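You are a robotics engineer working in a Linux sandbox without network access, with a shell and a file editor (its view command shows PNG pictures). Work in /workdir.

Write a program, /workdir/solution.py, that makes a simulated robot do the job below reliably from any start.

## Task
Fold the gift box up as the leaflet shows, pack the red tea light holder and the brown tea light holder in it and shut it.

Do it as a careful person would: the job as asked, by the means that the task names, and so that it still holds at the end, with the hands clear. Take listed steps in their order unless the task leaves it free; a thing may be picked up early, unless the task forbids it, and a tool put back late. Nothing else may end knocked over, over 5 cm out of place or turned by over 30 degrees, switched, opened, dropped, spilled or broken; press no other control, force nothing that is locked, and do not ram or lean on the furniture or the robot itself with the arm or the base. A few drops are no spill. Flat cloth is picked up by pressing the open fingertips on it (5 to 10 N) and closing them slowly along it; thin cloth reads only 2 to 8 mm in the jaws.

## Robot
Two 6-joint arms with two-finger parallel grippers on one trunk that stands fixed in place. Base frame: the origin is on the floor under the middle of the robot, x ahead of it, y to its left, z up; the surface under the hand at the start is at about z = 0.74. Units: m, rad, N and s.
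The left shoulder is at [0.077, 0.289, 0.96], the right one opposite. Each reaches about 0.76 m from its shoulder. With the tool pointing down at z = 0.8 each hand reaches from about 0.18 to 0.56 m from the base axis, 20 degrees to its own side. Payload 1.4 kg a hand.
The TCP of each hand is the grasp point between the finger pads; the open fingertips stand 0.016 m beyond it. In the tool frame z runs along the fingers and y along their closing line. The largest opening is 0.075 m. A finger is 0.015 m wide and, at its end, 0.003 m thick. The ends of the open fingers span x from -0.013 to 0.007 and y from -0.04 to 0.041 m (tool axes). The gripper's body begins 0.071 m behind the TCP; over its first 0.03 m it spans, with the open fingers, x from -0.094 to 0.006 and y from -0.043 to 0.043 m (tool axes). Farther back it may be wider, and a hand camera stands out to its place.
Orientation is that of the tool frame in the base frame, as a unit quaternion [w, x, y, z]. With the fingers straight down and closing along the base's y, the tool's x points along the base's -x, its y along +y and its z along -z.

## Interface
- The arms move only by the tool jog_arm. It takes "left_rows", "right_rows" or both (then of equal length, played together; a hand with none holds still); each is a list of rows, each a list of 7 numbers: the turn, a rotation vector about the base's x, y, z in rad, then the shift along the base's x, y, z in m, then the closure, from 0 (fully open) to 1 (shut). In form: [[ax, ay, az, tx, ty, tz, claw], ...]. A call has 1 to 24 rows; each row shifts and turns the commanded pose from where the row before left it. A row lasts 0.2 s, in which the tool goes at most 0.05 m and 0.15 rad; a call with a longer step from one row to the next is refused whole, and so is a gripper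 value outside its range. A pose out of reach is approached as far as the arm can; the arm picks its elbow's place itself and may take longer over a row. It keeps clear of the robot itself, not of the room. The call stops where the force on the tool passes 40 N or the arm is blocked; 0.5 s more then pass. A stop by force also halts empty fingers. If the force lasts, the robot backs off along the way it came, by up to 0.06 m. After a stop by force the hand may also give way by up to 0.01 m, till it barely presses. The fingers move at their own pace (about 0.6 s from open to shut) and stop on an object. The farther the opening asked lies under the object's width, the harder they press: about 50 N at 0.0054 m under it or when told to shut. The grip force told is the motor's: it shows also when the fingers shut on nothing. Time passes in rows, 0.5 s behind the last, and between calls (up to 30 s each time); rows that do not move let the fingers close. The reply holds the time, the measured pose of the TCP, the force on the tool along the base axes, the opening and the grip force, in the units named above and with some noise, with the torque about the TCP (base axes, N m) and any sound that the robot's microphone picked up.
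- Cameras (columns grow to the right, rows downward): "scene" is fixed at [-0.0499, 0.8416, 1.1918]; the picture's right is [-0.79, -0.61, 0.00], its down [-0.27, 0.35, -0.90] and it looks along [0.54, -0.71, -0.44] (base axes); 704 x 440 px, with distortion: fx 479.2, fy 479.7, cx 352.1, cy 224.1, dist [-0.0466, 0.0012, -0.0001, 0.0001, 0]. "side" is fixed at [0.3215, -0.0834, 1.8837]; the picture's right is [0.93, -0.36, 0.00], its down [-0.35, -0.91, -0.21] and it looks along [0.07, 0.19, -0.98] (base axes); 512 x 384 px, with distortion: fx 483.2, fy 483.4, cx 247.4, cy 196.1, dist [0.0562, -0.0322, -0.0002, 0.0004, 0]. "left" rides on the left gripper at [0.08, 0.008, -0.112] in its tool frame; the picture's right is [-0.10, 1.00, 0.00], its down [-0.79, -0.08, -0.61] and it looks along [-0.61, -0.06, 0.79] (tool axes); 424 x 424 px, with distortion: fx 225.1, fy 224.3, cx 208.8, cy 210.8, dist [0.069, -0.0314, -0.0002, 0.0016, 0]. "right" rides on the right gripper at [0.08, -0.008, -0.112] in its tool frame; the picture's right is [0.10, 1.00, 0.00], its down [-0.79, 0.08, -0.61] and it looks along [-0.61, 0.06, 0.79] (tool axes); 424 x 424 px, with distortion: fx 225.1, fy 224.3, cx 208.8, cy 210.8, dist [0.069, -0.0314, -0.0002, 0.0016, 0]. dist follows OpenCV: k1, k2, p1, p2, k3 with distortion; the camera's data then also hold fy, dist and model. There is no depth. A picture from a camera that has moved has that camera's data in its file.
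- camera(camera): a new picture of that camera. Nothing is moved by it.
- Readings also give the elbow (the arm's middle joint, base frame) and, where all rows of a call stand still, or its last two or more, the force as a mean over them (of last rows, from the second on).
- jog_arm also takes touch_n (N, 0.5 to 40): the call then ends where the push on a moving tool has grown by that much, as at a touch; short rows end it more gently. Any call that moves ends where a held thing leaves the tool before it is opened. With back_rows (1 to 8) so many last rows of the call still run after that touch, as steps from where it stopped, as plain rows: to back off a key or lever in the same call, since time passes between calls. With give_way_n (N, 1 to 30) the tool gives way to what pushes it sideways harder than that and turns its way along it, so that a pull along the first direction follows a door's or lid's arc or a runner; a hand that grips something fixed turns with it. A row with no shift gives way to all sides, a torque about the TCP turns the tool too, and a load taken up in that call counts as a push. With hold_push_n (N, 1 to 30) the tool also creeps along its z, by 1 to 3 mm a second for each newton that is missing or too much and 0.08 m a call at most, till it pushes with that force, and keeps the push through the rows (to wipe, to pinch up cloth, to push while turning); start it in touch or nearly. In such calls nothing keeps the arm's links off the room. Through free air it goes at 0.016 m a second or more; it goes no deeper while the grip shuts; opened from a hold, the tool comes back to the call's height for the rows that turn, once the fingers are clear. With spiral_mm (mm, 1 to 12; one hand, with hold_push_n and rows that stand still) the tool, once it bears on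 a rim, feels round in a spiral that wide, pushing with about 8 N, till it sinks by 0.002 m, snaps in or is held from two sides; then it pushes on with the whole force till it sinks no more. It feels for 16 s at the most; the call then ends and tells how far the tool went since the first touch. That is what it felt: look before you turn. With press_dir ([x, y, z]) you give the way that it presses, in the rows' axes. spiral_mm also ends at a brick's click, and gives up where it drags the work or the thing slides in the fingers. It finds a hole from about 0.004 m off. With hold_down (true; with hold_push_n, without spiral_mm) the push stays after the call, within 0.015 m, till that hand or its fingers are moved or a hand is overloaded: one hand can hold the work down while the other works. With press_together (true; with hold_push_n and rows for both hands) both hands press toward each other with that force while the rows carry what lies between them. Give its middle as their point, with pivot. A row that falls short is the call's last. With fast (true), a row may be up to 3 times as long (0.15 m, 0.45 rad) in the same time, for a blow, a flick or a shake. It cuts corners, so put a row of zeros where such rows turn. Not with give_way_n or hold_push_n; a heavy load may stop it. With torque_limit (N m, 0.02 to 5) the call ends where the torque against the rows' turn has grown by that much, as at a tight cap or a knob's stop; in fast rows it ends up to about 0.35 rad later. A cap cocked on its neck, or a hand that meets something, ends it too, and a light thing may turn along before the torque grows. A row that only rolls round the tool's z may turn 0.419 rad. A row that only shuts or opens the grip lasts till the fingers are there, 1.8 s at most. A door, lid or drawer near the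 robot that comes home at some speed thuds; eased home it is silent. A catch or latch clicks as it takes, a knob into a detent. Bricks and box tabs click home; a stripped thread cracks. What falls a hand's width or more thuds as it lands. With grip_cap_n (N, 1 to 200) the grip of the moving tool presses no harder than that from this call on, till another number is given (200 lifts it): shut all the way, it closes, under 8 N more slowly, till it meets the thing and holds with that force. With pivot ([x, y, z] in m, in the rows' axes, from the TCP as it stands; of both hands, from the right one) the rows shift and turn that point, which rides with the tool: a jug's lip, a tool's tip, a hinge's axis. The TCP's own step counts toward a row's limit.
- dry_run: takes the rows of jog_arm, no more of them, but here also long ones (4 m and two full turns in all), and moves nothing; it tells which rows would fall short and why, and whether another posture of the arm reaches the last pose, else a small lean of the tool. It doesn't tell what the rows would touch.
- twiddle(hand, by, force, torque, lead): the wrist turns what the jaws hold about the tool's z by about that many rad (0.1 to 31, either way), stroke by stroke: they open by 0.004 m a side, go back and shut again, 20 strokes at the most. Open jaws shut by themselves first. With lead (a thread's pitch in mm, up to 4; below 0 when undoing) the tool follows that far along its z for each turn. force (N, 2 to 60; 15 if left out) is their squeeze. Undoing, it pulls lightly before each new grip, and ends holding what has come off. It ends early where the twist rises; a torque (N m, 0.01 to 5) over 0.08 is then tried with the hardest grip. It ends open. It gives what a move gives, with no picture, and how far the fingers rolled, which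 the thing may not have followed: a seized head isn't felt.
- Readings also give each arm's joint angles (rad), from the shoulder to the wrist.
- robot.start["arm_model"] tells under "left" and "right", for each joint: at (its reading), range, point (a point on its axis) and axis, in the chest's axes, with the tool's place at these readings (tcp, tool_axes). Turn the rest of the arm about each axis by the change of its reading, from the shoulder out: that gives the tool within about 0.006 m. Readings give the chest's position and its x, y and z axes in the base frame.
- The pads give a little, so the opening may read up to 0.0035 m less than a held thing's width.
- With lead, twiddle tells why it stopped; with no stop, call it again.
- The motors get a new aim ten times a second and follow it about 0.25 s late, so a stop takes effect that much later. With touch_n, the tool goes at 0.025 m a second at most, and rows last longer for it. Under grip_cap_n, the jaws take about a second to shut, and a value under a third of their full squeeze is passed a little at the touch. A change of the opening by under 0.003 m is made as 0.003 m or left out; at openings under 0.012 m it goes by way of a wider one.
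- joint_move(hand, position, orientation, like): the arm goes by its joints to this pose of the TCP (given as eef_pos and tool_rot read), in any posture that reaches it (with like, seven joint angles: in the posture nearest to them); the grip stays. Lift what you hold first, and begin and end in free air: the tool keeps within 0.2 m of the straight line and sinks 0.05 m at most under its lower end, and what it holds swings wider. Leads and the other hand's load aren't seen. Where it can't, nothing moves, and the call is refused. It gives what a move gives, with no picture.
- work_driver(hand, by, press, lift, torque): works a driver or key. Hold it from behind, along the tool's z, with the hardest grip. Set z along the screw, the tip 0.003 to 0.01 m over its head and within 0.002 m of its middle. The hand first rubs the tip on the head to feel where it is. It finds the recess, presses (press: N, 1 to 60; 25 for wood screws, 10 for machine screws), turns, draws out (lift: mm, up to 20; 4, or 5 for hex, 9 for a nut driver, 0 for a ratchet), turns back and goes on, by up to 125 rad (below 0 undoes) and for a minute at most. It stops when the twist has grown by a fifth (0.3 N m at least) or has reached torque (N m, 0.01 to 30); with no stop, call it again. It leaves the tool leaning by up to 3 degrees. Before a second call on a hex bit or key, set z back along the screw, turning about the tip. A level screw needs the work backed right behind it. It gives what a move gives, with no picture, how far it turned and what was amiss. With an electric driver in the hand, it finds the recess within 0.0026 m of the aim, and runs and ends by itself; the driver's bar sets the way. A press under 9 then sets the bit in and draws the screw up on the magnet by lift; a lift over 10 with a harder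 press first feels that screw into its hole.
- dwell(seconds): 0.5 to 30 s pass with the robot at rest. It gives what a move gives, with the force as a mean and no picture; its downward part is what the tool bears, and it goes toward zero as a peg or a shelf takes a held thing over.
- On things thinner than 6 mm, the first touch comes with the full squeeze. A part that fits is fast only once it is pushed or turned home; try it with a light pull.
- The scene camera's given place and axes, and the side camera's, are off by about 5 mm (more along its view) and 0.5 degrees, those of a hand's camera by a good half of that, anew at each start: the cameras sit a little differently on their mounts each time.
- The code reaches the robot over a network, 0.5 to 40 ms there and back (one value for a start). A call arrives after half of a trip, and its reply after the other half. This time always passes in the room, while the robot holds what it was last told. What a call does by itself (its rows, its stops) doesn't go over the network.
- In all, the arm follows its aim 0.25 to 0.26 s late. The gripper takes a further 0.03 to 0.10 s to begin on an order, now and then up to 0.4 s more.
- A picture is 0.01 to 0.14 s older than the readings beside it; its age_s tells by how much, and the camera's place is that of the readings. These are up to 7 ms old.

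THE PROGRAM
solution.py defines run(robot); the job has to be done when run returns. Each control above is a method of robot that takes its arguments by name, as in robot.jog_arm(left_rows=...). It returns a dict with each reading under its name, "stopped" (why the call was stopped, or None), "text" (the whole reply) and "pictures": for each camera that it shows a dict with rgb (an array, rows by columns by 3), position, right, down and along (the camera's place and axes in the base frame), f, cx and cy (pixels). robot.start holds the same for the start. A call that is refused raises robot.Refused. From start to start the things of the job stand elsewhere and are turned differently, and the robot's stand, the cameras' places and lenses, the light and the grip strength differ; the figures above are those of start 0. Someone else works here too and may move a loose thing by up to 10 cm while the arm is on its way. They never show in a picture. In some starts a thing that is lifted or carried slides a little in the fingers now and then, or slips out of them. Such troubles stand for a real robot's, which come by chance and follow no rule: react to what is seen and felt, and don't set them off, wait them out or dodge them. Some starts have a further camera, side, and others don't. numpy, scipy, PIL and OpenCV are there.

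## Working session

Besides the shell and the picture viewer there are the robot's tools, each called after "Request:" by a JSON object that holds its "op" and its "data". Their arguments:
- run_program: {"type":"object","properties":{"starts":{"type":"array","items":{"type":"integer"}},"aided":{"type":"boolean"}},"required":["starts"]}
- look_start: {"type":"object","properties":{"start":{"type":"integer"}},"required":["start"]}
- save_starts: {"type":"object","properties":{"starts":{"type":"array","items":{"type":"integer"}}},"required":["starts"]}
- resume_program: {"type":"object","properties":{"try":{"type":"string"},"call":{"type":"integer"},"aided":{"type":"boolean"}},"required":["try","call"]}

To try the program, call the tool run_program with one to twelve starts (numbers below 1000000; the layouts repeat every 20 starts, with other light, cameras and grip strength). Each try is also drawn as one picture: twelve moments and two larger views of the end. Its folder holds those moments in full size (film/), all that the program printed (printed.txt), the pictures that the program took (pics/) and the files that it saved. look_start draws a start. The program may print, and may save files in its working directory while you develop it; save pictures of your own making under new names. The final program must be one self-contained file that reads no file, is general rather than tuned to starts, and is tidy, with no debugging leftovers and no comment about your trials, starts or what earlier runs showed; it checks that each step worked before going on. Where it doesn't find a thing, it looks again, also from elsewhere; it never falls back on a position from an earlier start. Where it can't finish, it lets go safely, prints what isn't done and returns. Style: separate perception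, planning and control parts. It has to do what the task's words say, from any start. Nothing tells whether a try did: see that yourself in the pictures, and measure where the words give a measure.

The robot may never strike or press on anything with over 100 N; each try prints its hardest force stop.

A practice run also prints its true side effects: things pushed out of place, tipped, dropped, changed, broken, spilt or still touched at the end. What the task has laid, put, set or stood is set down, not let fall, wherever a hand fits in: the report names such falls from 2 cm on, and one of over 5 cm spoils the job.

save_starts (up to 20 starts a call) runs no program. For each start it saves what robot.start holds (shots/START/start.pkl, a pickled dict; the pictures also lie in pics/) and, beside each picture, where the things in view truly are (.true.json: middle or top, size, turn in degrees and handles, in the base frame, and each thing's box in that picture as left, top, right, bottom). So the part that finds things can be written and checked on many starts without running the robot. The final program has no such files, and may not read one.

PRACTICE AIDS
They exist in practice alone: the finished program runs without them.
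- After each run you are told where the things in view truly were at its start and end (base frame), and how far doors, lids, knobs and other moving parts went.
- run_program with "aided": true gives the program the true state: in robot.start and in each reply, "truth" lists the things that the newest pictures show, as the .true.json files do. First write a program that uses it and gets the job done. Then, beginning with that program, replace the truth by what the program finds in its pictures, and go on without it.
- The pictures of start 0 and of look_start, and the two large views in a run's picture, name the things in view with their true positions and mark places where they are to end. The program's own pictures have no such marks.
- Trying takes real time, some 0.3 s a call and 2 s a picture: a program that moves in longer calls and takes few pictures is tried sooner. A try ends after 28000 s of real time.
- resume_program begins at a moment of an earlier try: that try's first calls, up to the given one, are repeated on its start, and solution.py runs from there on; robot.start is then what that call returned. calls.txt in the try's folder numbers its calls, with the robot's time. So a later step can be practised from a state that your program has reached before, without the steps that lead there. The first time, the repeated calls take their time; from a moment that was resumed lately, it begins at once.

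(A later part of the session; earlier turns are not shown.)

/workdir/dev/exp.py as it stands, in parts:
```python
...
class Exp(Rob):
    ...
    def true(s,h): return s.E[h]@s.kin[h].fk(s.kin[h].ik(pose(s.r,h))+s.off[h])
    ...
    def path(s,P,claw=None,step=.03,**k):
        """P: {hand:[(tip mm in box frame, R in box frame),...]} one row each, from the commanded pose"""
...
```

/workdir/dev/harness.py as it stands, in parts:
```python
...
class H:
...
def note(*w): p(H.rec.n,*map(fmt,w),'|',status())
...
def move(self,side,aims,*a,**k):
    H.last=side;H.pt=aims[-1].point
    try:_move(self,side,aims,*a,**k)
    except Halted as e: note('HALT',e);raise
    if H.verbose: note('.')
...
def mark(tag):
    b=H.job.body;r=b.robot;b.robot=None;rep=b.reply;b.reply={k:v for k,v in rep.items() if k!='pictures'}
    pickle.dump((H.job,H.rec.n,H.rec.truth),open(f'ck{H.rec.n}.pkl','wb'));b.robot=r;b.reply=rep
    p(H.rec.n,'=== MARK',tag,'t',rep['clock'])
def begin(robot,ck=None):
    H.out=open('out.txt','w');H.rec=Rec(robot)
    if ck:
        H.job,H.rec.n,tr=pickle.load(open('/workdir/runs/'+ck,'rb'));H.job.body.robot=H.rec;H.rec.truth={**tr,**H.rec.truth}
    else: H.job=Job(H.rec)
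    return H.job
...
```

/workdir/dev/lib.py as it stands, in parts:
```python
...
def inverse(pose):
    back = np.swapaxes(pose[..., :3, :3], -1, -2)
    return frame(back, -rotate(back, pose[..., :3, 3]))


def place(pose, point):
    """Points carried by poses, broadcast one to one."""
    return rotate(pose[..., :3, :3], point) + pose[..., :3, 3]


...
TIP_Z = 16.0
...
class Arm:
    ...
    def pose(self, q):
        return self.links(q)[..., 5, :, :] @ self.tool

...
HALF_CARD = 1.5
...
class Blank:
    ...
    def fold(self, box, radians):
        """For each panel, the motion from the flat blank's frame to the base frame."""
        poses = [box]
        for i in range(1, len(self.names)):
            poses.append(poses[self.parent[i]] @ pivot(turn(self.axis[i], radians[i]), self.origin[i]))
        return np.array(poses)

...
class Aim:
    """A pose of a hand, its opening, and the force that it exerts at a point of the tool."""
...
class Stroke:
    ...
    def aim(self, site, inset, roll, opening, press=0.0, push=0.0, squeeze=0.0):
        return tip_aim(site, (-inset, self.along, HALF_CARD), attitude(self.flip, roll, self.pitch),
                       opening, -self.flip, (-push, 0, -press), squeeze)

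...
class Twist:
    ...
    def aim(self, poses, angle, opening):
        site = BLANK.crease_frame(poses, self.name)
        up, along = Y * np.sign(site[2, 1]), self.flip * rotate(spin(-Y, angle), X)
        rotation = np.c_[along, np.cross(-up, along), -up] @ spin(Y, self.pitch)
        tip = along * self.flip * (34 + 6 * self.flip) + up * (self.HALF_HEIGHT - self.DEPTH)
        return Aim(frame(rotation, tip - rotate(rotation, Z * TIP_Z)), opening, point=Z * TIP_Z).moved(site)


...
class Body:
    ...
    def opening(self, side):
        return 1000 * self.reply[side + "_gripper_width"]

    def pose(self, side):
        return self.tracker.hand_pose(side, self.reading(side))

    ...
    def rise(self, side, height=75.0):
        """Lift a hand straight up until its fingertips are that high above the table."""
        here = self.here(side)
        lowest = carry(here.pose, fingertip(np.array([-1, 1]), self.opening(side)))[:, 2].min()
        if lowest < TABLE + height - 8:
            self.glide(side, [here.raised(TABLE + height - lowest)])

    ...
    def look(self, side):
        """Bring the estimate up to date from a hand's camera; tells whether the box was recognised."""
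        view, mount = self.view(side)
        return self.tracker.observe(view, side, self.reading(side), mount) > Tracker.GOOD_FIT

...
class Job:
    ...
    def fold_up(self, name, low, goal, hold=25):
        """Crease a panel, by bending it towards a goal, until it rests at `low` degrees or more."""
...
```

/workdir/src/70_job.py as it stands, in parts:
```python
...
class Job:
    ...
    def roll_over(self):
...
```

```bash
cd /workdir; cat src/60_control.py src/70_job.py; cat dev/harness.py; cat solution.py; cat tools/r tools/o tools/build.py
```

```text
# ======================================================================================
# Control
# ======================================================================================

class Halted(Exception):
    """The robot stopped a move or could not follow it."""


class Body:
    """Moves the arms to aims and takes pictures, keeping the tracker in step."""

    def __init__(self, robot):
        self.robot, self.reply = robot, robot.start
        self.arms = {side: Arm(robot.start["arm_model"][side], robot.start["chest position"]) for side in SIDES}
        self.tracker = Tracker(self.arms)
        self.planner = Planner(self.tracker, None)
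        self.command = {side: self.read_pose(side) for side in SIDES}
        self.wanted_opening = {side: OPEN for side in SIDES}
        self.mount_shifts = {side: [] for side in SIDES}

    def read_pose(self, side):
        w, x, y, z = self.reply[side + "_tool_rot"]
        return frame(Rotation.from_quat([x, y, z, w]).as_matrix(), 1000 * np.array(self.reply[side + "_eef_pos"]))

    def reading(self, side):
        """The joint angles as read, less what the links give under the present load."""
        q, aimed = self.arms[side].solve(np.array([self.read_pose(side), self.command[side]]))
        if np.isnan(q).any():
            return np.array(self.reply[side + "_joint angles"])[Arm.JOINTS]
        return q - Arm.FLEX * np.nan_to_num(aimed - q)

    def opening(self, side):
        return 1000 * self.reply[side + "_gripper_width"]

    def pose(self, side):
        return self.tracker.hand_pose(side, self.reading(side))

    def here(self, side):
        return Aim(self.pose(side), self.wanted_opening[side])

    def force(self, side, point):
        """The force that a point of the tool exerts, judged by how far the joints trail their aim."""
        arm, q = self.arms[side], self.reading(side)
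        torque = Arm.STIFFNESS * (arm.solve(self.command[side]) - q) / (1 + Arm.FLEX)
        weight = 1 / np.array([0.4, 0.7, 0.5, 0.06, 0.06, 0.08])
        leverage = arm.leverage(q, place(arm.pose(q), point))
        return np.linalg.lstsq(leverage * weight[:, None], np.nan_to_num(torque) * weight, rcond=None)[0]

    def _rows(self, side, aims, step):
        rows, commanded = [], self.planner.joints(side, aims)[1]
        if np.isnan(commanded).any():
            raise Halted("an aim is out of reach")
        for aim, goal in zip(aims, self.arms[side].pose(commanded)):
            swing = rotation_vector(goal[:3, :3] @ self.command[side][:3, :3].T)
            shift = goal[:3, 3] - self.command[side][:3, 3]
            count = int(max(np.linalg.norm(swing) / 0.14, np.linalg.norm(shift) / step)) + 1
            for opening in np.linspace(self.wanted_opening[side], aim.opening, count + 1)[1:]:
                rows.append([*swing / count, *shift / count / 1000, np.clip(1 - opening / OPEN, 0, 1)])
            self.command[side], self.wanted_opening[side] = goal, aim.opening
        return np.array(rows).tolist()

    def move(self, side, aims, step=8.0, grip=None):
        """Go through the aims, by at most `step` a row, with the grip limited to `grip` newtons."""
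        rows = self._rows(side, aims, step)
        options = {} if grip is None else {"grip_cap_n": grip}
        for first in range(0, len(rows), 24):
            self.reply = self.robot.jog_arm(**{side + "_rows": rows[first:first + 24]}, **options)
            trouble = self.reply["stopped"] or next((v for k, v in self.reply.items() if "reach" in k), None)
            if trouble:
                self.command[side] = self.read_pose(side)
                raise Halted(trouble)

    def glide(self, side, aims, step=20.0):
        """Move through free air; the next move then starts from where the hand has truly come to rest."""
        self.move(side, aims, step)
        self.command[side] = self.read_pose(side)

    def settle(self, side, aim, step=20.0):
        """Go through free air to an aim and correct what the joints' friction leaves."""
        for _ in range(3):
            self.glide(side, [aim], step)
            if np.linalg.norm(place(self.pose(side), aim.point) - place(aim.pose, aim.point)) < 2.0:
                break

    def rise(self, side, height=75.0):
        """Lift a hand straight up until its fingertips are that high above the table."""
        here = self.here(side)
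        lowest = carry(here.pose, fingertip(np.array([-1, 1]), self.opening(side)))[:, 2].min()
        if lowest < TABLE + height - 8:
            self.glide(side, [here.raised(TABLE + height - lowest)])

    def _route(self, side, aim):
        second, arm = other(side), self.arms[other(side)]
        joints = np.array([self.reading(second), arm.solve(self.command[second])])
        spheres = arm.spheres(np.where(np.isnan(joints), joints[0], joints), self.opening(second))
        opening = max(aim.opening, self.opening(side))
        return self.planner.route(side, self.reading(side), aim, opening, spheres.reshape(-1, 3))

    def travel(self, side, aim, make_way=True):
        """Go through free air to an aim, if need be after sending the other arm out of the way."""
        for attempt in range(3):
            try:
                self.rise(side)
                route, room = self._route(side, aim)
                if make_way and (room < 0.6 or attempt):
                    self.park(other(side))
                    route, room = self._route(side, aim)
                if room > 0:
                    return self.glide(side, route, 45.0)
            except Halted:
                pass
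        raise Halted("no free way")

    def wait(self, seconds):
        if seconds >= 0.5:
            self.reply = self.robot.dwell(seconds=float(min(seconds, 30)))

    def view(self, side):
        """A new picture from a hand's camera, with the camera's place on the hand."""
        view = View(self.robot.camera(camera=side)["pictures"][side])
        mount, shifts = inverse(self.read_pose(side)) @ view.pose, self.mount_shifts[side]
        if self.opening(side) > OPEN - 0.5 and len(shifts) < 7 and self.pose(side)[2, 3] > TABLE + 50:
            shifts += [shift for shift in [mount_shift(view, mount)] if shift is not None]
        if shifts:
            mount = frame(origin=np.median(shifts, 0)) @ mount
        view.pose = self.pose(side) @ mount
        view.hide_own_hand(mount, self.opening(side))
        second = other(side)
        true = self.reading(second) + self.tracker.state[Tracker.OFFSETS[second]]
        view.hide_spheres(self.arms[second].spheres(true, self.opening(second)), SPHERE_RADII)
        return view, mount

    def look(self, side):
        """Bring the estimate up to date from a hand's camera; tells whether the box was recognised."""
        view, mount = self.view(side)
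        return self.tracker.observe(view, side, self.reading(side), mount) > Tracker.GOOD_FIT

    def park(self, side):
        way = 1 if side == "left" else -1
        aim = tip_aim(np.eye(4), (235, way * 520, 925), spin(Z, way * 55 + 90) @ attitude(1), OPEN)
        if np.linalg.norm(aim.pose[:3, 3] - self.pose(side)[:3, 3]) > 30:
            self.travel(side, aim, make_way=False)


# ======================================================================================
# The job
# ======================================================================================

def rest_angle(reached, held):
    """Where a crease comes to rest after having been bent to an angle and held there for a while."""
    return reached - (10 + 0.4 * reached) * (0.76 + 0.26 * np.exp(-held / 15))


class Job:
    def __init__(self, robot):
        self.body = Body(robot)
        self.tracker, self.planner = self.body.tracker, self.body.planner

    def site(self, name):
        return BLANK.crease_frame(self.tracker.panel_poses(), name)

    @staticmethod
    def creases(name):
        return ("wall top", "inner wall") if name == "wall top" else (name,)

    def bend(self, name):
        return sum(self.tracker.angle(crease) for crease in self.creases(name))

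    def stroke(self, side, name, stroke, goal, hold):
        """Swing a panel towards an angle with one hand and let it go again; tells how far it went."""
        body, site, start = self.body, self.site(name), self.bend(name)
        inset, roll, angle, held = stroke.inset(start), stroke.first_roll(start), start, 0
        steep, press = start > stroke.STEEP, stroke.PRESS
        touch = stroke.aim(site, inset, roll, OPEN, 3)
        body.settle(side, touch.raised(10))
        try:
            body.move(side, [touch], 5)
            body.move(side, [stroke.aim(site, inset, roll, OPEN, press)], 9)
            body.move(side, [stroke.aim(site, inset, roll, stroke.gap(inset, roll, start)[0], press, 2,
                                        0 if steep else 6)], grip=16 if steep else 13)
            inset = -place(inverse(site) @ body.pose(side), fingertip(-stroke.flip, body.opening(side)))[0]
            note("grip", inset, body.opening(side))
            aims = []
            for roll, angle in stroke.course(inset, start, goal):
                aims.append(stroke.aim(site, inset, roll, stroke.gap(inset, roll, angle)[0], press, 3,
                                       1 if steep else 6))
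            body.move(side, aims, 12)
            note("top", angle, aims[-1].opening)
            held = hold if angle > goal - 1 else 0
            body.wait(held)
            body.move(side, [stroke.aim(site, inset, roll * 0.7, min(body.opening(side) + 25, OPEN), 12),
                             stroke.aim(site, inset, 0, OPEN, 8)], 12)
        except Halted:
            angle = min(angle, goal - 10)
        body.glide(side, [stroke.aim(site, inset, 0, OPEN).raised(45)], 15)
        count = len(self.creases(name))
        for crease in self.creases(name):
            self.tracker.expect_angle(crease, max(rest_angle(angle / count, held), start / count), 10 / count)
        self.tracker.loosen(3, 1)
        body.look(side)
        note("rest", rest_angle(angle, held))
        return angle

    def fold_up(self, name, low, goal, hold=25):
        """Crease a panel, by bending it towards a goal, until it rests at `low` degrees or more."""
        plan = self.planner.choose(stroke_options(self.planner, name))
        side = plan.side
        note(name, side, plan.work.choice, plan.merit)
        self.body.park(other(side))
        self.body.travel(side, plan.work.aims[0])
        self.body.look(side)
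        for _ in range(9):
            final = self.bend(name) > 48
            reached = self.stroke(side, name, plan.work.choice, goal if final else min(goal, 125), hold * final)
            if self.bend(name) >= low:
                break
            if reached > goal - 1:
                goal += (low + 3 - self.bend(name)) / 0.7

    def pin(self, side, option):
        body, before = self.body, self.tracker.box
        body.travel(side, option.aims[0])
        body.look(side)
        aim = option.aims[1].moved(self.tracker.box @ inverse(before))
        body.settle(side, aim.raised(10))
        body.move(side, [Aim(aim.pose, 0.0, -3 * Z, aim.point)], 5)
        body.move(side, [aim], 9)

    def unpin(self, side):
        self.body.glide(side, [self.body.here(side).raised(25)], 12)

    def twist(self, side, twist, hold):
        body, tracker = self.body, self.tracker
        poses, start = tracker.panel_poses(), tracker.angle(twist.name)
        rest = rest_angle(twist.limit, hold)
        body.settle(side, twist.aim(poses, start, 30).raised(25))
        body.settle(side, twist.aim(poses, start, 30), 8)
        body.move(side, [twist.aim(poses, start, 0)] * 7, grip=15)
        note("grip")
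        body.move(side, [twist.aim(poses, angle, 0) for angle in np.linspace(start, twist.limit, 16)], 12)
        note("turned", twist.limit)
        body.wait(hold)
        body.move(side, [twist.aim(poses, angle, 0) for angle in np.linspace(twist.limit, rest, 6)[1:]], 12)
        free = twist.aim(poses, rest, 22)
        body.glide(side, [free, free, free, free.raised(50)], 12)
        tracker.expect_angle(twist.name, rest, 8)
        body.look(side)
        note("rest", rest)

    def fold_ear(self, name, low=78, high=90):
        body, tracker, hold = self.body, self.tracker, 15
        goal = brentq(lambda a: rest_angle(a, hold) - (low + high) / 2, 0, 200)
        spots = [(x, y, abs(y) / 1200) for x in (-50, 0, 50) for y in (-165, -105, -45, 45, 105, 180)]
        for _ in range(4):
            plan = self.planner.choose(twist_options(self.planner, name, goal), pin_options(self.planner, spots, 9))
            side, twist = plan.side, plan.work.choice
            note(name, side, plan.merit, twist, place(inverse(tracker.box) @ plan.help.aims[1].pose, Z * TIP_Z))
            self.pin(other(side), plan.help)
            body.travel(side, plan.work.aims[0], make_way=False)
            body.look(side)
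            self.twist(side, twist, hold * (twist.limit == goal))
            self.unpin(other(side))
            if tracker.angle(name) >= low:
                break
            if twist.limit == goal:
                goal += ((low + high) / 2 - tracker.angle(name)) / 0.7

    def roll_over(self):
        body, tracker = self.body, self.tracker
        spots = [(x, y, y / 400) for x in (-35, 0, 35) for y in (20, 40, 58)]
        plan = self.planner.choose(roll_over_options(self.planner), pin_options(self.planner, spots, 20))
        side, fold = plan.side, plan.work.choice
        note(side, plan.merit, fold, place(inverse(tracker.box) @ plan.help.aims[1].pose, Z * TIP_Z))
        self.pin(other(side), plan.help)
        body.travel(side, plan.work.aims[0], make_way=False)
        body.look(side)
        site, start = self.site("front wall"), tracker.angle("front wall")
        first = fold.raising(site, start, back_off=10)
        body.settle(side, first.raised(40))
        body.settle(side, first, 8)
        note("start")
        body.move(side, [fold.raising(site, angle, 8 * min((angle - start) / 35, 1))
                         for angle in np.linspace(start, 90, 8)])
        note("raised")
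        for aim in fold.folding(site):
            body.move(side, [aim], grip=40)
            note("fold")
        body.move(side, [Aim(aim.pose, 0.0)] * 6)
        note("squeezed", body.reply["text"][-300:])
        free = fold.aim(site, (11, 20), 0, 30)
        body.glide(side, [free, free, free.raised(60)], 12)
        self.unpin(other(side))
        note("done")
"""dev wrapper: logs calls, truth, overlays; checkpoints for resume"""
import pickle,time,traceback,os,sys
from viz import *
import lib
np.set_printoptions(precision=1,suppress=True,linewidth=200)
class Rec:
    def __init__(s,robot,n=0):
        s.robot=robot;s.start=robot.start;s.Refused=robot.Refused;s.n=n;s.truth={};s.box=None;s.extra=[];s.seen(robot.start)
    def seen(s,r):
        s.fresh=tangles(r.get('truth'));s.truth.update(s.fresh)
        for t in r.get('truth') or []:
            if t['name']=='gift box': s.box=(round(t['centre'][0]*1000),round(t['centre'][1]*1000),round(t['centre'][2]*1000)-741,t['yaw'],t['tilt'])
        std={'stopped','text','clock','truth','pictures','chest position','chest axes','taken','arm_model'}
        s.extra+=[(s.n,k,v) for k,v in r.items() if k not in std and not k.startswith(('left_','right_')) and 'joints allow' not in k]
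    def __getattr__(s,name):
        f=getattr(s.robot,name)
        def g(**k):
            s.n+=1;r=f(**k);s.seen(r);return r
        return g
class H:
    job=None;rec=None;out=None;last='left';looks=[];verbose=False
def p(*a): print(*a,file=H.out,flush=True)
def fmt(a): return f'{a:.1f}' if isinstance(a,(float,np.floating)) else str(a.round(1)) if isinstance(a,np.ndarray) else str(a)
def status():
    b=H.job.body;s=H.last;T=b.tracker;pt=getattr(H,'pt',fingertip(0,0.))
    M=inverse(T.box)@b.pose(s);F=T.box[:3,:3].T@b.force(s,pt);ex=H.rec.extra;H.rec.extra=[]
    return f"{s[0]} {fmt(place(M,pt))} F{F.round().astype(int)} w{b.opening(s):.0f} | "+' '.join(f'{SH[k]}{v:.0f}'+'?'*(k not in H.rec.fresh) for k,v in H.rec.truth.items() if abs(v)>1.5 and (H.watch is None or SH[k] in H.watch))+(f' {ex}'[:150] if ex and 'stops so far' not in str(ex) and 'stopped' not in str(ex) else '')
H.watch=None
def note(*w): p(H.rec.n,*map(fmt,w),'|',status())
lib.note=note
_move=Body.move
def move(self,side,aims,*a,**k):
    H.last=side;H.pt=aims[-1].point
    try:_move(self,side,aims,*a,**k)
    except Halted as e: note('HALT',e);raise
    if H.verbose: note('.')
Body.move=move
_obs=Tracker.observe
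H.cheat=False
def true_state(T,mm=1.5):
    x,y,_,yaw,_=H.rec.box;T.expect_box(frame(spin(Z,yaw),(x,y,0)),mm,.7)
    for n,v in H.rec.fresh.items(): T.expect_angle(n,v,1)
def observe(self,view,side,reading,mount):
    if H.cheat: true_state(self)
    before=pickle.dumps((self.state,self.covariance));h0=inverse(self.box)@self.hand_pose(side,reading);a0=self.state[self.ANGLES].copy();vague=[n for n in BLANK.names if self.doubt(n)>2]
    q=_obs(self,view,side,reading,mount);h1=inverse(self.box)@self.hand_pose(side,reading);H.last=side
    cv2.imwrite(f'look{H.rec.n:03d}.jpg',overlay(view,self.panel_poses()))
    H.looks.append((H.rec.n,side,view.data,view.usable,reading,mount,before,dict(H.rec.truth),H.rec.box))
    tr=H.rec.truth
    p(H.rec.n,'  look',side[0],f'q{q:.2f} jump',(h1[:3,3]-h0[:3,3]).round().astype(int),' '.join(f'{SH[n]}{self.angle(n):.0f}~{self.doubt(n):.0f}({tr.get(n,np.nan):.0f})' for n in BLANK.names[1:] if n in vague or abs(self.angle(n)-tr.get(n,self.angle(n)))>3),'box',self.state[:2].round().astype(int),f'{np.degrees(self.state[2]):.0f}',H.rec.box)
    return q
Tracker.observe=observe
def mark(tag):
    b=H.job.body;r=b.robot;b.robot=None;rep=b.reply;b.reply={k:v for k,v in rep.items() if k!='pictures'}
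    pickle.dump((H.job,H.rec.n,H.rec.truth),open(f'ck{H.rec.n}.pkl','wb'));b.robot=r;b.reply=rep
    p(H.rec.n,'=== MARK',tag,'t',rep['clock'])
def begin(robot,ck=None):
    H.out=open('out.txt','w');H.rec=Rec(robot)
    if ck:
        H.job,H.rec.n,tr=pickle.load(open('/workdir/runs/'+ck,'rb'));H.job.body.robot=H.rec;H.rec.truth={**tr,**H.rec.truth}
    else: H.job=Job(H.rec)
    return H.job
def guarded(f):
    def run(robot):
        t=time.time()
        try: f(robot)
        except BaseException: p(traceback.format_exc()[-1500:])
        p('wall',round(time.time()-t),'clock',H.job.body.reply['clock'],'n',H.rec.n)
        pickle.dump(H.looks,open('looks.pkl','wb'))
    return run
def cheat(job,front,back):
    x,y,_,yaw,_=H.rec.box;job.tracker.expect_box(frame(spin(Z,yaw),(x,y,0)),3,1);job.planner.room=Room(front,back)
def snap(cam='scene'): 
    r=H.rec.camera(camera=cam);cv2.imwrite(f'snap{H.rec.n:03d}.jpg',r['pictures'][cam]['rgb'][...,::-1])
import sys; sys.path.insert(0,'/workdir/dev')
from harness import *
@guarded
def run(robot):
    j=begin(robot,'037_start15/ck246.pkl');b=j.body;H.cheat=True;H.watch='F T I LF RF L R'.split()
    j.fold_up('wall top',75,160);mark('top')
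    j.fold_up('front wall',28,88);mark('front')
    j.roll_over();mark('rolled')
#!/bin/bash
/workdir/tools/o $1 | sed 's/\[([0-9]*, .stops.*//' | cut -c1-${2:-230}
#!/bin/bash
d=$(ls -d /workdir/runs/* | tail -${1:-1} | head -1); echo $d; cat $d/out.txt
"""build.py [driver]: concatenates src/*.py -> dev/lib.py ; with 'final' also -> solution.py"""
import glob,sys
s=''.join(open(f).read() for f in sorted(glob.glob('/workdir/src/*.py')))
open('/workdir/dev/lib.py','w').write(s)
if len(sys.argv)>1 and sys.argv[1]=='final': open('/workdir/solution.py','w').write(s)
```

```bash
cd /workdir; ls view | head -50; ls runs/038_start15 runs/038_start15/film; tools/r | grep -v look | tail -30; cat dev/viz.py
```

```text
a.png
mosaic.png
scenes.png
sides.png
runs/038_start15:
calls.txt
ck333.pkl
ck354.pkl
ck377.pkl
film
film.png
look250.jpg
look259.jpg
look269.jpg
look278.jpg
look287.jpg
look296.jpg
look305.jpg
look314.jpg
look323.jpg
look333.jpg
look336.jpg
look345.jpg
look354.jpg
look356.jpg
look363.jpg
looks.pkl
out.txt
pics
printed.txt
solution.py

runs/038_start15/film:
00_292s.png
01_328s.png
02_346s.png
03_391s.png
04_421s.png
05_468s.png
06_500s.png
07_561s.png
08_590s.png
09_655s.png
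10_705s.png
11_783s.png
329 top 160.0 21.6 | r [-23.3 -94.8   5.5] F[  0   3 -21] w20 | L83 I12 T134 LF94 RF86 R82
333 rest 100.1 | r [-17.5 -94.   44.2] F[0 0 0] w75 | L80 I9 T75 LF80 RF83 R82
333 === MARK top t 709.4
333 front wall right Stroke(length=53.5, lead=0, flip=-1, pitch=-12, along=-20, roll=38) 0.9 | r [-17.5 -94.   44.2] F[0 0 0] w75 | L80 I9 T75 LF80 RF83 R82
341 grip 9.5 63.5 | r [-21.9 -70.5   4. ] F[  0   3 -22] w64 | L80 I8 T75 LF80 RF83 R82
342 top 39.8 54.4 | r [-24.1 -72.    5.1] F[  0   2 -21] w55 | L80 I9 T90 LF80 F40 RF83 R82
345 rest 13.4 | r [-22.5 -71.4  45. ] F[0 0 0] w75 | L80 I9 T75 LF80 F17 RF83 R82
350 grip 12.9 61.2 | r [-22.1 -65.8   4.3] F[  0   2 -22] w61 | L80 I9 T75 LF80 F17 RF83 R82
351 top 63.0 52.4 | r [-24.3 -69.    6.3] F[  0   3 -21] w52 | L79 I8 T80 LF85 F65 RF84 R82
354 rest 27.1 | r [-22.  -68.   42.6] F[0 0 0] w74 | L79 I8 T76 LF83 F30 RF83 R82
354 === MARK front t 740.7
354 right 0.5 RollOver(flip=-1, pitch=12, along=-20, roll=-42) [-0.  54.8  4. ] | r [-22.  -68.   42.6] F[0 0 0] w74 | L79 I8 T76 LF83 F30 RF83 R82
366 start | r [ -20.3 -126.6   20.5] F[0 0 0] w74 | L79 I8 T76 LF83 F30 RF83 R82
367 raised | r [-21.6 -80.7  38.5] F[0 6 0] w75 | L80 I8 T61 LF108 F92 RF108 R82
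368 fold | r [-21.  -79.3  39.1] F[0 6 2] w49 | L81 I8 T61 LF108 F93 RF112 R82
369 fold | r [-20.5 -79.9  36.9] F[ 0  3 -3] w46 | L83 I12 T64 LF109 F92 RF109 R83
370 fold | r [-20.3 -82.2  43.8] F[ -1   3 -12] w42 | L84 I19 T66 LF110 F92 RF110 R84
371 fold | r [-19.8 -81.3  41. ] F[ -1   1 -12] w37 | L92 I18 T84 LF108 F91 RF108 R92
372 fold | r [-19.5 -78.8  41.6] F[ -1   1 -12] w34 | L92 I28 T79 LF107 F91 RF107 R92
373 fold | r [-18.8 -82.5  35.9] F[ -1   1 -11] w21 | L90 I44 T98 LF90 F89 RF90 R90
374 fold | r [-17.6 -81.5  33.8] F[-1  0 -8] w14 | L90 I61 T97 LF90 F89 RF90 R90
375 squeezed ight_grasp_force: 35.8
right_joint angles: [0.59, 0.838, 0.0, 1.47, 1.042, 1.452, 0.501]
right_elbow: [0.24, -0.1791, 1.136]
right joints allow a turn about the tool's z of: [1.571, -2.618]
chest position: [-0.0004, -0.0, 0.9601]
chest axes: [[1.0, 0.0, 0.0004], [0.0, 1.0, 0.0], [-0.0004, 0.0, 1.0]] | r [-24.8 -75.3  34.9] F[-1  0 -6] w14 | L90 I61 T97 LF90 F89 RF90 R90
377 done | l [-5.4 64.  23.6] F[0 0 0] w0 | L83 I31 T76 LF83 F51 RF84 R85
377 === MARK rolled t 782.8
wall 103 clock 782.8 n 377
from lib import *
import lib
TN={'left side':'near side','right side':'far side','left front ear':'near front ear','right front ear':'far front ear','left back ear':'near back ear','right back ear':'far back ear','front wall':'front wall','wall top':'wall top','inner wall':'inner wall','back wall':'back wall','lid':'lid','left lid wing':'near wing','right lid wing':'far wing','lid flap':'flap'}
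SH=dict(zip(TN.values(),'L R LF RF LB RB F T I B D LW RW P'.split()))
def tangles(tr): return {TN[t['name'][9:]]:t['now'] for t in tr or [] if t['name'][9:] in TN}
def overlay(view,poses,z=2,mask=True):
    im=view.rgb.copy()
    if mask: im[view.usable==0]=im[view.usable==0]*.6+(0,0,60)
    im=cv2.resize(im.astype(np.uint8)[...,::-1],None,fx=z,fy=z,interpolation=cv2.INTER_CUBIC).copy()
    e=Edges(view,poses);f,_=e.match(2.)
    for p,k,o in zip(e.pixel,e.kind,f):
        c=[(0,255,0),(255,255,0),(255,0,255),(255,128,0),(0,255,255)][k] if o else (0,0,255)
        cv2.circle(im,tuple(int(x) for x in (p+.5)*z),1,c,-1)
    return im
def tile(ims,cols,path='/workdir/view/a.png'):
    h=max(i.shape[0] for i in ims);w=max(i.shape[1] for i in ims);ims=[cv2.copyMakeBorder(i,0,h-i.shape[0],0,w-i.shape[1],0) for i in ims]
    ims+=[ims[0]*0]*(-len(ims)%cols);cv2.imwrite(path,np.vstack([np.hstack(ims[i:i+cols]) for i in range(0,len(ims),cols)]))
```

View /workdir/start0/pics/000_scene.png

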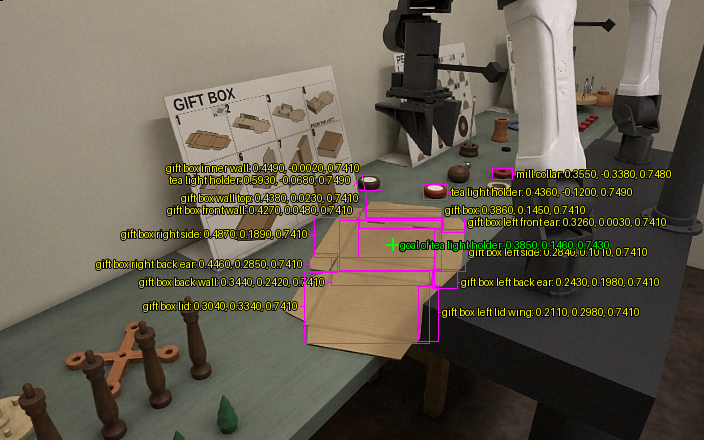

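View /workdir/runs/038_start15/film.png

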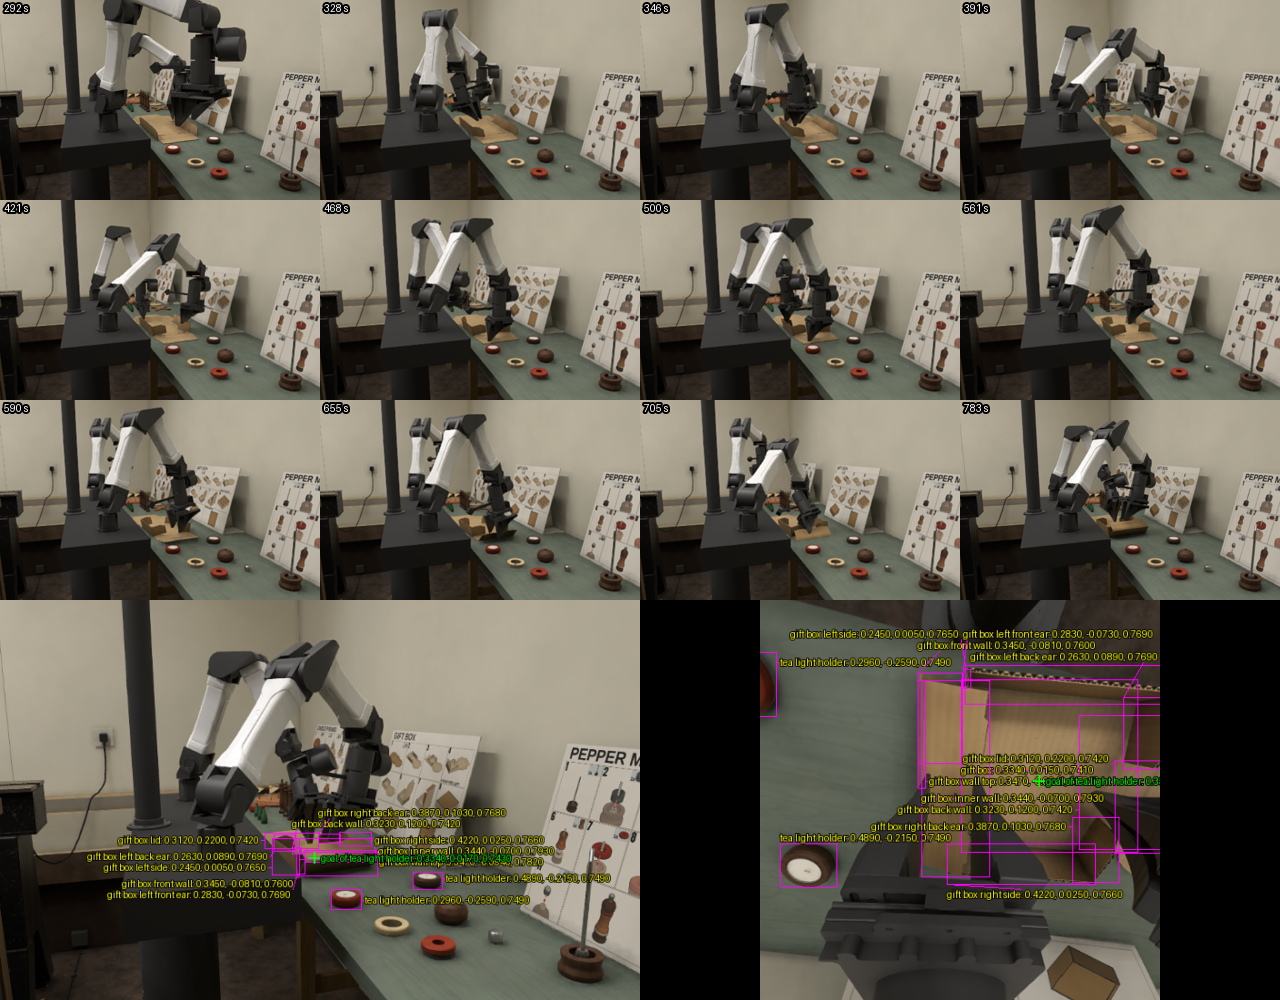

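```bash
cd /workdir; python3 - <<'E'
import json,glob
for s in range(20):
    t=json.load(open(f'shots/{s}/pics/000_side.true.json')) if glob.glob(f'shots/{s}/pics/000_side.true.json') else None
    if s==0: print(glob.glob('shots/0/*'),glob.glob('shots/0/pics/*')); print(json.dumps(t)[:1500])
E
```

```text
['shots/0/start.pkl', 'shots/0/pics'] ['shots/0/pics/000_scene.png', 'shots/0/pics/000_left.json', 'shots/0/pics/000_left.png', 'shots/0/pics/000_side.true.json', 'shots/0/pics/000_scene.json', 'shots/0/pics/000_scene.true.json', 'shots/0/pics/000_right.true.json', 'shots/0/pics/000_right.png', 'shots/0/pics/000_left.true.json', 'shots/0/pics/000_side.json', 'shots/0/pics/000_right.json', 'shots/0/pics/000_side.png']
{"time_s": 0.0, "things": [{"name": "gift box", "centre": [0.386, 0.145, 0.741], "size": [0.173, 0.163, 0.003], "yaw": 23.0, "tilt": 0, "foot_top_z": [0.74, 0.743], "box": [192, 190, 291, 248]}, {"name": "tea light holder", "centre": [0.436, -0.12, 0.749], "size": [0.057, 0.057, 0.019], "yaw": 142.0, "tilt": 0, "foot_top_z": [0.74, 0.759], "box": [290, 284, 316, 309]}, {"name": "gift box inside", "top": [0.385, 0.146, 0.743], "size": [0.146, 0.126], "yaw": 23.0}, {"name": "tea light holder", "centre": [0.593, -0.068, 0.749], "size": [0.057, 0.057, 0.019], "yaw": -109.0, "tilt": 0, "foot_top_z": [0.74, 0.759], "box": [345, 238, 371, 263]}, {"name": "gift box left side", "centre": [0.284, 0.101, 0.741], "moves": "turns", "axis": [-0.39, 0.92, 0.0], "pivot": [0.306, 0.111, 0.741], "now": 0.0, "shut_open": [90.0, 0.0], "box": [178, 200, 238, 262]}, {"name": "gift box left back ear", "centre": [0.243, 0.198, 0.741], "handles": [[0.243, 0.221, 0.741]], "moves": "turns", "axis": [0.92, 0.39, 0.0], "pivot": [0.253, 0.173, 0.741], "now": 0.0, "shut_open": [90.0,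 0.0], "box": [168, 185, 192, 212]}, {"name": "gift box left front ear", "centre": [0.326, 0.003, 0.741], "handles": [[0.344, -0.015, 0.741]], "moves": "turns", "axis": [-0.92, -0.39, 0.0], "pivot": [0.314, 0.029, 0.741], "now": -0.0, "shut_open": [90.0, 0.0], "box": [224, 248, 255, 276]}, {"name": "gift box back wall", "centre": [0.344, 0.242, 0.741], "moves": "turns", "axis": [0.92, 0.39, 0.0], "pivot": [0.353, 0.22, 0.741], 
```

```bash
cd /workdir; python3 - <<'E'
s=open('src/70_job.py').read()
old=s[s.index("        body.move(side, [Aim(aim.pose, 0.0)] * 6)\n"):s.index("        free = fold.aim(site, (11, 20), 0, 30)")]
new='''        for opening in (26, 22, 20):
            body.move(side, [fold.aim(site, (HALF_CARD, 14), 0, opening, (-3, -8))] * 3, grip=60)
            note("down")
            height = place(inverse(site) @ body.pose(side), Z * TIP_Z)[2]
            body.move(side, [fold.aim(site, (HALF_CARD, height), 0, 0.0, (-3, 0))] * 6)
            note("squeezed", [k for k in body.reply if "_" not in k], body.opening(side))
            if body.opening(side) < 11 and height < 25:
                break
'''
s=s.replace(old,new)
open('src/70_job.py','w').write(s)
E
python3 tools/build.py; cat > solution.py <<'E'
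import sys; sys.path.insert(0,'/workdir/dev')
from harness import *
@guarded
def run(robot):
    j=begin(robot,'038_start15/ck354.pkl');b=j.body;H.cheat=True;H.watch='F T I LF RF L R'.split()
    j.roll_over();b.look('right');mark('rolled')
E
```

```text
(no output)
```

Request:
{"op": "resume_program", "data": {"try": "038_start15", "call": 354, "aided": true}}

```text
start 15: the program ran to its end; ended at 785 s after 24 calls; force stops 0; side effects: none; picture: runs/039_start15/film.png
truly, at the start (base frame, m): gift box middle [0.368, 0.016, 0.741], turned 3.0 degrees; tea light holder middle [0.296, -0.259, 0.749], turned -158.0 degrees; gift box inside top [0.368, 0.017, 0.743], turned 3.0 degrees; tea light holder middle [0.489, -0.215, 0.749], turned 74.0 degrees; gift box left side middle [0.257, 0.009, 0.741], turned to 0.0 degrees (shut 90.0, open 0.0); gift box inner wall middle [0.377, -0.144, 0.741], turned to 0.0 degrees (shut 90.0, open 0.0); maple band middle [0.325, -0.393, 0.746], turned -90.0 degrees; gift box left back ear middle [0.252, 0.114, 0.741], turned to 0.0 degrees (shut 90.0, open 0.0); mill head middle [0.435, -0.393, 0.759], turned -90.0 degrees; gift box wall top middle [0.376, -0.117, 0.741], turned to -0.0 degrees (shut 90.0, open 0.0); gift box left front ear middle [0.264, -0.098, 0.741], turned to -0.0 degrees (shut 90.0, open 0.0); gift box back wall middle [0.362, 0.121, 0.741], turned to -0.0 degrees (shut 90.0, open 0.0); gift box front wall middle [0.374, -0.09, 0.741], turned to -0.0 degrees (shut 90.0, open 0.0); gift box left lid wing middle [0.256, 0.219, 0.741], turned to 0.0 degrees (shut 90.0, open 0.0); mill collar middle [0.355, -0.488, 0.748], turned -90.0 degrees; gift box right front ear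 middle [0.484, -0.085, 0.741], turned to -0.0 degrees (shut 90.0, open 0.0)
truly, at the end (base frame, m): gift box middle [0.334, 0.015, 0.741], turned 6.0 degrees; tea light holder middle [0.296, -0.259, 0.749], turned -158.0 degrees; gift box inside top [0.334, 0.017, 0.743], turned 6.0 degrees; tea light holder middle [0.489, -0.215, 0.749], turned 74.0 degrees; gift box wall top middle [0.343, -0.063, 0.79], turned to 81.8 degrees (shut 90.0, open 0.0); gift box back wall middle [0.323, 0.12, 0.742], turned to 0.0 degrees (shut 90.0, open 0.0); gift box right back ear middle [0.385, 0.103, 0.766], turned to 83.0 degrees (shut 90.0, open 0.0); gift box left back ear middle [0.265, 0.09, 0.766], turned to 82.6 degrees (shut 90.0, open 0.0); gift box inner wall middle [0.343, -0.059, 0.767], turned to 97.2 degrees (shut 90.0, open 0.0); gift box front wall middle [0.343, -0.066, 0.766], turned to 89.4 degrees (shut 90.0, open 0.0); gift box left front ear middle [0.286, -0.069, 0.766], turned to 89.6 degrees (shut 90.0, open 0.0); gift box right front ear middle [0.4, -0.056, 0.766], turned to 89.6 degrees (shut 90.0, open 0.0); gift box right side middle [0.421, 0.025, 0.766], turned to 88.8 degrees (shut 90.0, open 0.0); gift box left side middle [0.248, 0.005, 0.766], turned to 88.7 degrees (shut 90.0, open 0.0); gift box lid middle [0.311, 0.22, 0.742], turned to -0.0 degrees (shut 90.0, open 0.0); gift box right lid wing middle [0.411, 0.234, 0.742], turned to 0.0 degrees (shut 90.0, open 0.0)
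truly, parts that move: gift box left side turns from 90 (shut) to 0 (open) degrees: 0 at the start, 0 to 92.2 on the way, 88.7 at the end; gift box inner wall turns from 90 (shut) to 0 (open) degrees: 0 at the start, 0 to 107.6 on the way, 97.2 at the end; gift box left back ear turns from 90 (shut) to 0 (open) degrees: 0 at the start, 0 to 83 on the way, 82.6 at the end; gift box wall top turns from 90 (shut) to 0 (open) degrees: -0 at the start, -0 to 133.7 on the way, 81.8 at the end; gift box left front ear turns from 90 (shut) to 0 (open) degrees: -0 at the start, -0 to 117.2 on the way, 89.6 at the end; gift box back wall turns from 90 (shut) to 0 (open) degrees: -0 at the start, -0.1 to 0.3 on the way, 0 at the end; gift box front wall turns from 90 (shut) to 0 (open) degrees: -0 at the start, -1.1 to 92.8 on the way, 89.4 at the end; gift box left lid wing turns from 90 (shut) to 0 (open) degrees: 0 at the start, 0 to 0.1 on the way, 0.1 at the end
```

```bash
cd /workdir; tools/r 1 330
```

```text
/workdir/runs/039_start15
354 right 0.5 RollOver(flip=-1, pitch=12, along=-20, roll=-42) [-0.  54.8  4. ] | l [-42.6 519.9 189.5] F[ 0  0 -2] w75 | L79 I8 T76 LF83 F30 RF83 R82
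356   look l q0.84 jump [4 1 5]  box [339   8] 6 (340, 10, 0, 6.0, 0)
363   look r q0.81 jump [ 1  1 -3]  box [339  10] 7 (340, 10, 0, 6.0, 0)
365 start | r [ -19.5 -126.9   20.8] F[0 0 0] w74 | L79 I8 T76 LF83 F30 RF83 R82
366 raised | r [-21.3 -80.3  38.3] F[ 0  7 -1] w75 | L80 I8 T61 LF108 F92 RF109 R82
367 fold | r [-21.3 -79.6  37.9] F[1 7 1] w49 | L81 I8 T61 LF109 F93 RF113 R82
368 fold | r [-21.2 -79.8  34.9] F[ 0  3 -4] w46 | L83 I14 T64 LF110 F92 RF110 R83
369 fold | r [-20.8 -81.9  43. ] F[ -1   3 -12] w43 | L84 I19 T66 LF110 F92 RF110 R84
370 fold | r [-19.3 -81.2  39.8] F[ -1   1 -12] w37 | L92 I18 T85 LF107 F91 RF107 R92
371 fold | r [-19.1 -79.4  40.4] F[ -1   1 -13] w33 | L92 I31 T79 LF105 F91 RF105 R92
372 fold | r [-19.2 -82.1  29.6] F[-1  0 -7] w20 | L90 I52 T98 LF90 F90 RF91 R90
373 fold | r [-19.1 -78.6  28.9] F[-1  0 -7] w16 | L90 I60 T97 LF90 F90 RF90 R90
374 down | r [-18.4 -81.9   6.4] F[ 0  2 -5] w26 | L90 I61 T97 LF90 F89 RF90 R90
375 squeezed ['stopped', 'text', 'clock', "right joints allow a turn about the tool's z of", 'chest position', 'chest axes', 'truth', 'pictures'] 8.6 | r [-18.3 -77.1   7.5] F[0 2 0] w9 | L88 I108 T73 LF90 F90 RF90 R88
377 done | l [-4.5 61.4 24.8] F[0 0 0] w0 | L89 I97 T82 LF90 F89 RF90 R89 [(376, 'heard', 'click, click')]
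378   look r q0.91 jump [1 0 0]  box [333  15] 6 (334, 15, 0, 6.0, 0)
378 === MARK rolled t 785.1
wall 26 clock 785.1 n 378
```

```bash
cd /workdir
cat > solution.py <<'E'
import sys; sys.path.insert(0,'/workdir/dev')
from harness import *
@guarded
def run(robot):
    j=begin(robot,'039_start15/ck378.pkl');b=j.body;H.cheat=True;H.watch='B D LW RW P'.split()
    b.rise('left');b.rise('right')
    j.fold_up('far wing',90,155);mark('far')
    j.fold_up('flap',58,110,5);mark('flap')
    j.fold_up('near wing',90,155);mark('near')
E
```

```text
(no output)
```

Request:
{"op": "resume_program", "data": {"try": "039_start15", "call": 378, "aided": true}}

```text
start 15: the program ran to its end; ended at 919 s after 72 calls; force stops 0; side effects: none; picture: runs/040_start15/film.png
truly, at the start (base frame, m): gift box middle [0.368, 0.016, 0.741], turned 3.0 degrees; tea light holder middle [0.296, -0.259, 0.749], turned -158.0 degrees; gift box inside top [0.368, 0.017, 0.743], turned 3.0 degrees; tea light holder middle [0.489, -0.215, 0.749], turned 74.0 degrees; gift box left side middle [0.257, 0.009, 0.741], turned to 0.0 degrees (shut 90.0, open 0.0); gift box inner wall middle [0.377, -0.144, 0.741], turned to 0.0 degrees (shut 90.0, open 0.0); maple band middle [0.325, -0.393, 0.746], turned -90.0 degrees; gift box left back ear middle [0.252, 0.114, 0.741], turned to 0.0 degrees (shut 90.0, open 0.0); mill head middle [0.435, -0.393, 0.759], turned -90.0 degrees; gift box wall top middle [0.376, -0.117, 0.741], turned to -0.0 degrees (shut 90.0, open 0.0); gift box left front ear middle [0.264, -0.098, 0.741], turned to -0.0 degrees (shut 90.0, open 0.0); gift box back wall middle [0.362, 0.121, 0.741], turned to -0.0 degrees (shut 90.0, open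 0.0); gift box front wall middle [0.374, -0.09, 0.741], turned to -0.0 degrees (shut 90.0, open 0.0); gift box left lid wing middle [0.256, 0.219, 0.741], turned to 0.0 degrees (shut 90.0, open 0.0); mill collar middle [0.355, -0.488, 0.748], turned -90.0 degrees; gift box right front ear middle [0.484, -0.085, 0.741], turned to -0.0 degrees (shut 90.0, open 0.0)
truly, at the end (base frame, m): gift box middle [0.335, 0.019, 0.741], turned 7.0 degrees; tea light holder middle [0.296, -0.259, 0.749], turned -158.0 degrees; gift box inside top [0.335, 0.021, 0.743], turned 7.0 degrees; tea light holder middle [0.489, -0.215, 0.749], turned 74.0 degrees; gift box lid flap middle [0.302, 0.309, 0.759], turned to 61.0 degrees (shut 90.0, open 0.0); gift box lid middle [0.312, 0.224, 0.741], turned to -0.0 degrees (shut 90.0, open 0.0); gift box right lid wing middle [0.392, 0.236, 0.76], turned to 91.0 degrees (shut 90.0, open 0.0); gift box left lid wing middle [0.212, 0.216, 0.742], turned to 0.1 degrees (shut 90.0, open 0.0); pyramid post middle [0.39, 0.442, 0.8], turned -90.0 degrees; gift box back wall middle [0.323, 0.124, 0.741], turned to 0.0 degrees (shut 90.0, open 0.0); turned tree middle [0.295, 0.477, 0.765], turned -90.0 degrees; gift box right back ear middle [0.386, 0.107, 0.766], turned to 82.8 degrees (shut 90.0, open 0.0); gift box left back ear middle [0.266, 0.093, 0.766], turned to 82.4 degrees (shut 90.0, open 0.0); pyramid post middle [0.39, 0.502, 0.8], turned -90.0 degrees; mill collar middle [0.355, -0.488, 0.748], turned -90.0 degrees; turned tree middle [0.295, 0.537, 0.765], turned -90.0 degrees
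truly, parts that move: gift box left side turns from 90 (shut) to 0 (open) degrees: 0 at the start, 0 to 91.7 on the way, 88.8 at the end; gift box inner wall turns from 90 (shut) to 0 (open) degrees: 0 at the start, 0 to 107.6 on the way, 97.2 at the end; gift box left back ear turns from 90 (shut) to 0 (open) degrees: 0 at the start, 0 to 82.7 on the way, 82.4 at the end; gift box wall top turns from 90 (shut) to 0 (open) degrees: -0 at the start, -0 to 98.4 on the way, 81.8 at the end; gift box left front ear turns from 90 (shut) to 0 (open) degrees: -0 at the start, -0 to 110.4 on the way, 89.6 at the end; gift box back wall turns from 90 (shut) to 0 (open) degrees: -0 at the start, -0.2 to 0.3 on the way, 0 at the end; gift box front wall turns from 90 (shut) to 0 (open) degrees: -0 at the start, -0 to 92.8 on the way, 89.4 at the end; gift box left lid wing turns from 90 (shut) to 0 (open) degrees: 0 at the start, 0 to 0.1 on the way, 0.1 at the end
```

```bash
cd /workdir; tools/r 1 200 | grep -v "grip\|rest"
```

```text
/workdir/runs/040_start15
379 far wing left Stroke(length=39.7, lead=0, flip=1, pitch=0, along=0, roll=38) 1.0 | l [ 2.8 56.4 73.8] F[0 0 0] w0 | 
382   look l q0.89 jump [-1  1 -4]  box [334  14] 6 (334, 15, 0, 6.0, 0)
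388 top 54.0 49.7 | l [ 54.3 218.5  -0.8] F[ -4   0 -17] w48 | RW4
391   look l q0.88 jump [0 1 1]  box [336  14] 6 (336, 15, 1, 6.0, 0)
397 top 57.4 48.0 | l [ 60.4 216.5   2.1] F[ -3   1 -21] w51 | RW57
400   look l q0.89 jump [-3  3  0]  box [336  14] 6 (336, 15, 1, 7.0, 0)
406 top 102.8 36.0 | l [ 49.1 219.1   3.1] F[ -2   1 -20] w37 | RW107
409   look l q0.90 jump [-2  1  0]  box [336  13] 7 (336, 14, 1, 7.0, 0)
415 top 155.0 20.1 | l [ 37.3 220.3   4.6] F[ -2   1 -23] w18 | RW157
419   look l q0.88 jump [-1  2 -1]  box [336  13] 7 (336, 14, 1, 7.0, 0)
419 === MARK far t 872.6
419 flap left Stroke(length=39.3, lead=0, flip=1, pitch=0, along=0, roll=38) 0.9 | l [ 36.  214.1  42.3] F[0 0 0] w75 | RW91
422   look l q0.91 jump [0 3 3]  box [336  12] 7 (336, 14, 1, 7.0, 0)
428 top 52.9 47.9 | l [  0.8 267.6   8.4] F[ -1  -2 -23] w53 | RW91 P54
431   look l q0.87 jump [3 2 0]  box [334  17] 6 (335, 19, 0, 6.0, 0)
437 top 99.6 38.0 | l [  1.8 253.1   7.8] F[ -1  -2 -21] w37 | RW91 P105
440   look l q0.90 jump [3 1 0]  box [334  18] 6 (335, 19, 0, 6.0, 0)
446 top 110.0 43.0 | l [  1.1 242.8   7.6] F[ -1  -2 -22] w43 | RW91 P106
450   look l q0.80 jump [-2  2  0]  box [335  17] 6 (335, 19, 0, 7.0, 0)
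450 === MARK flap t 919.3
Traceback (most recent call last):
  File "/workdir/dev/harness.py", line 66, in run
    try: f(robot)
         ~^^^^^^^
  File "solution.py", line 9, in run
    j.fold_up('near wing',90,155);mark('near')
    ~~~~~~~~~^^^^^^^^^^^^^^^^^^^^
  File "/workdir/dev/lib.py", line 1249, in fold_up
    note(name, side, plan.work.choice, plan.merit)
                     ^^^^^^^^^^^^^^^^
AttributeError: 'NoneType' object has no attribute 'choice'

wall 65 clock 919.3 n 450
```

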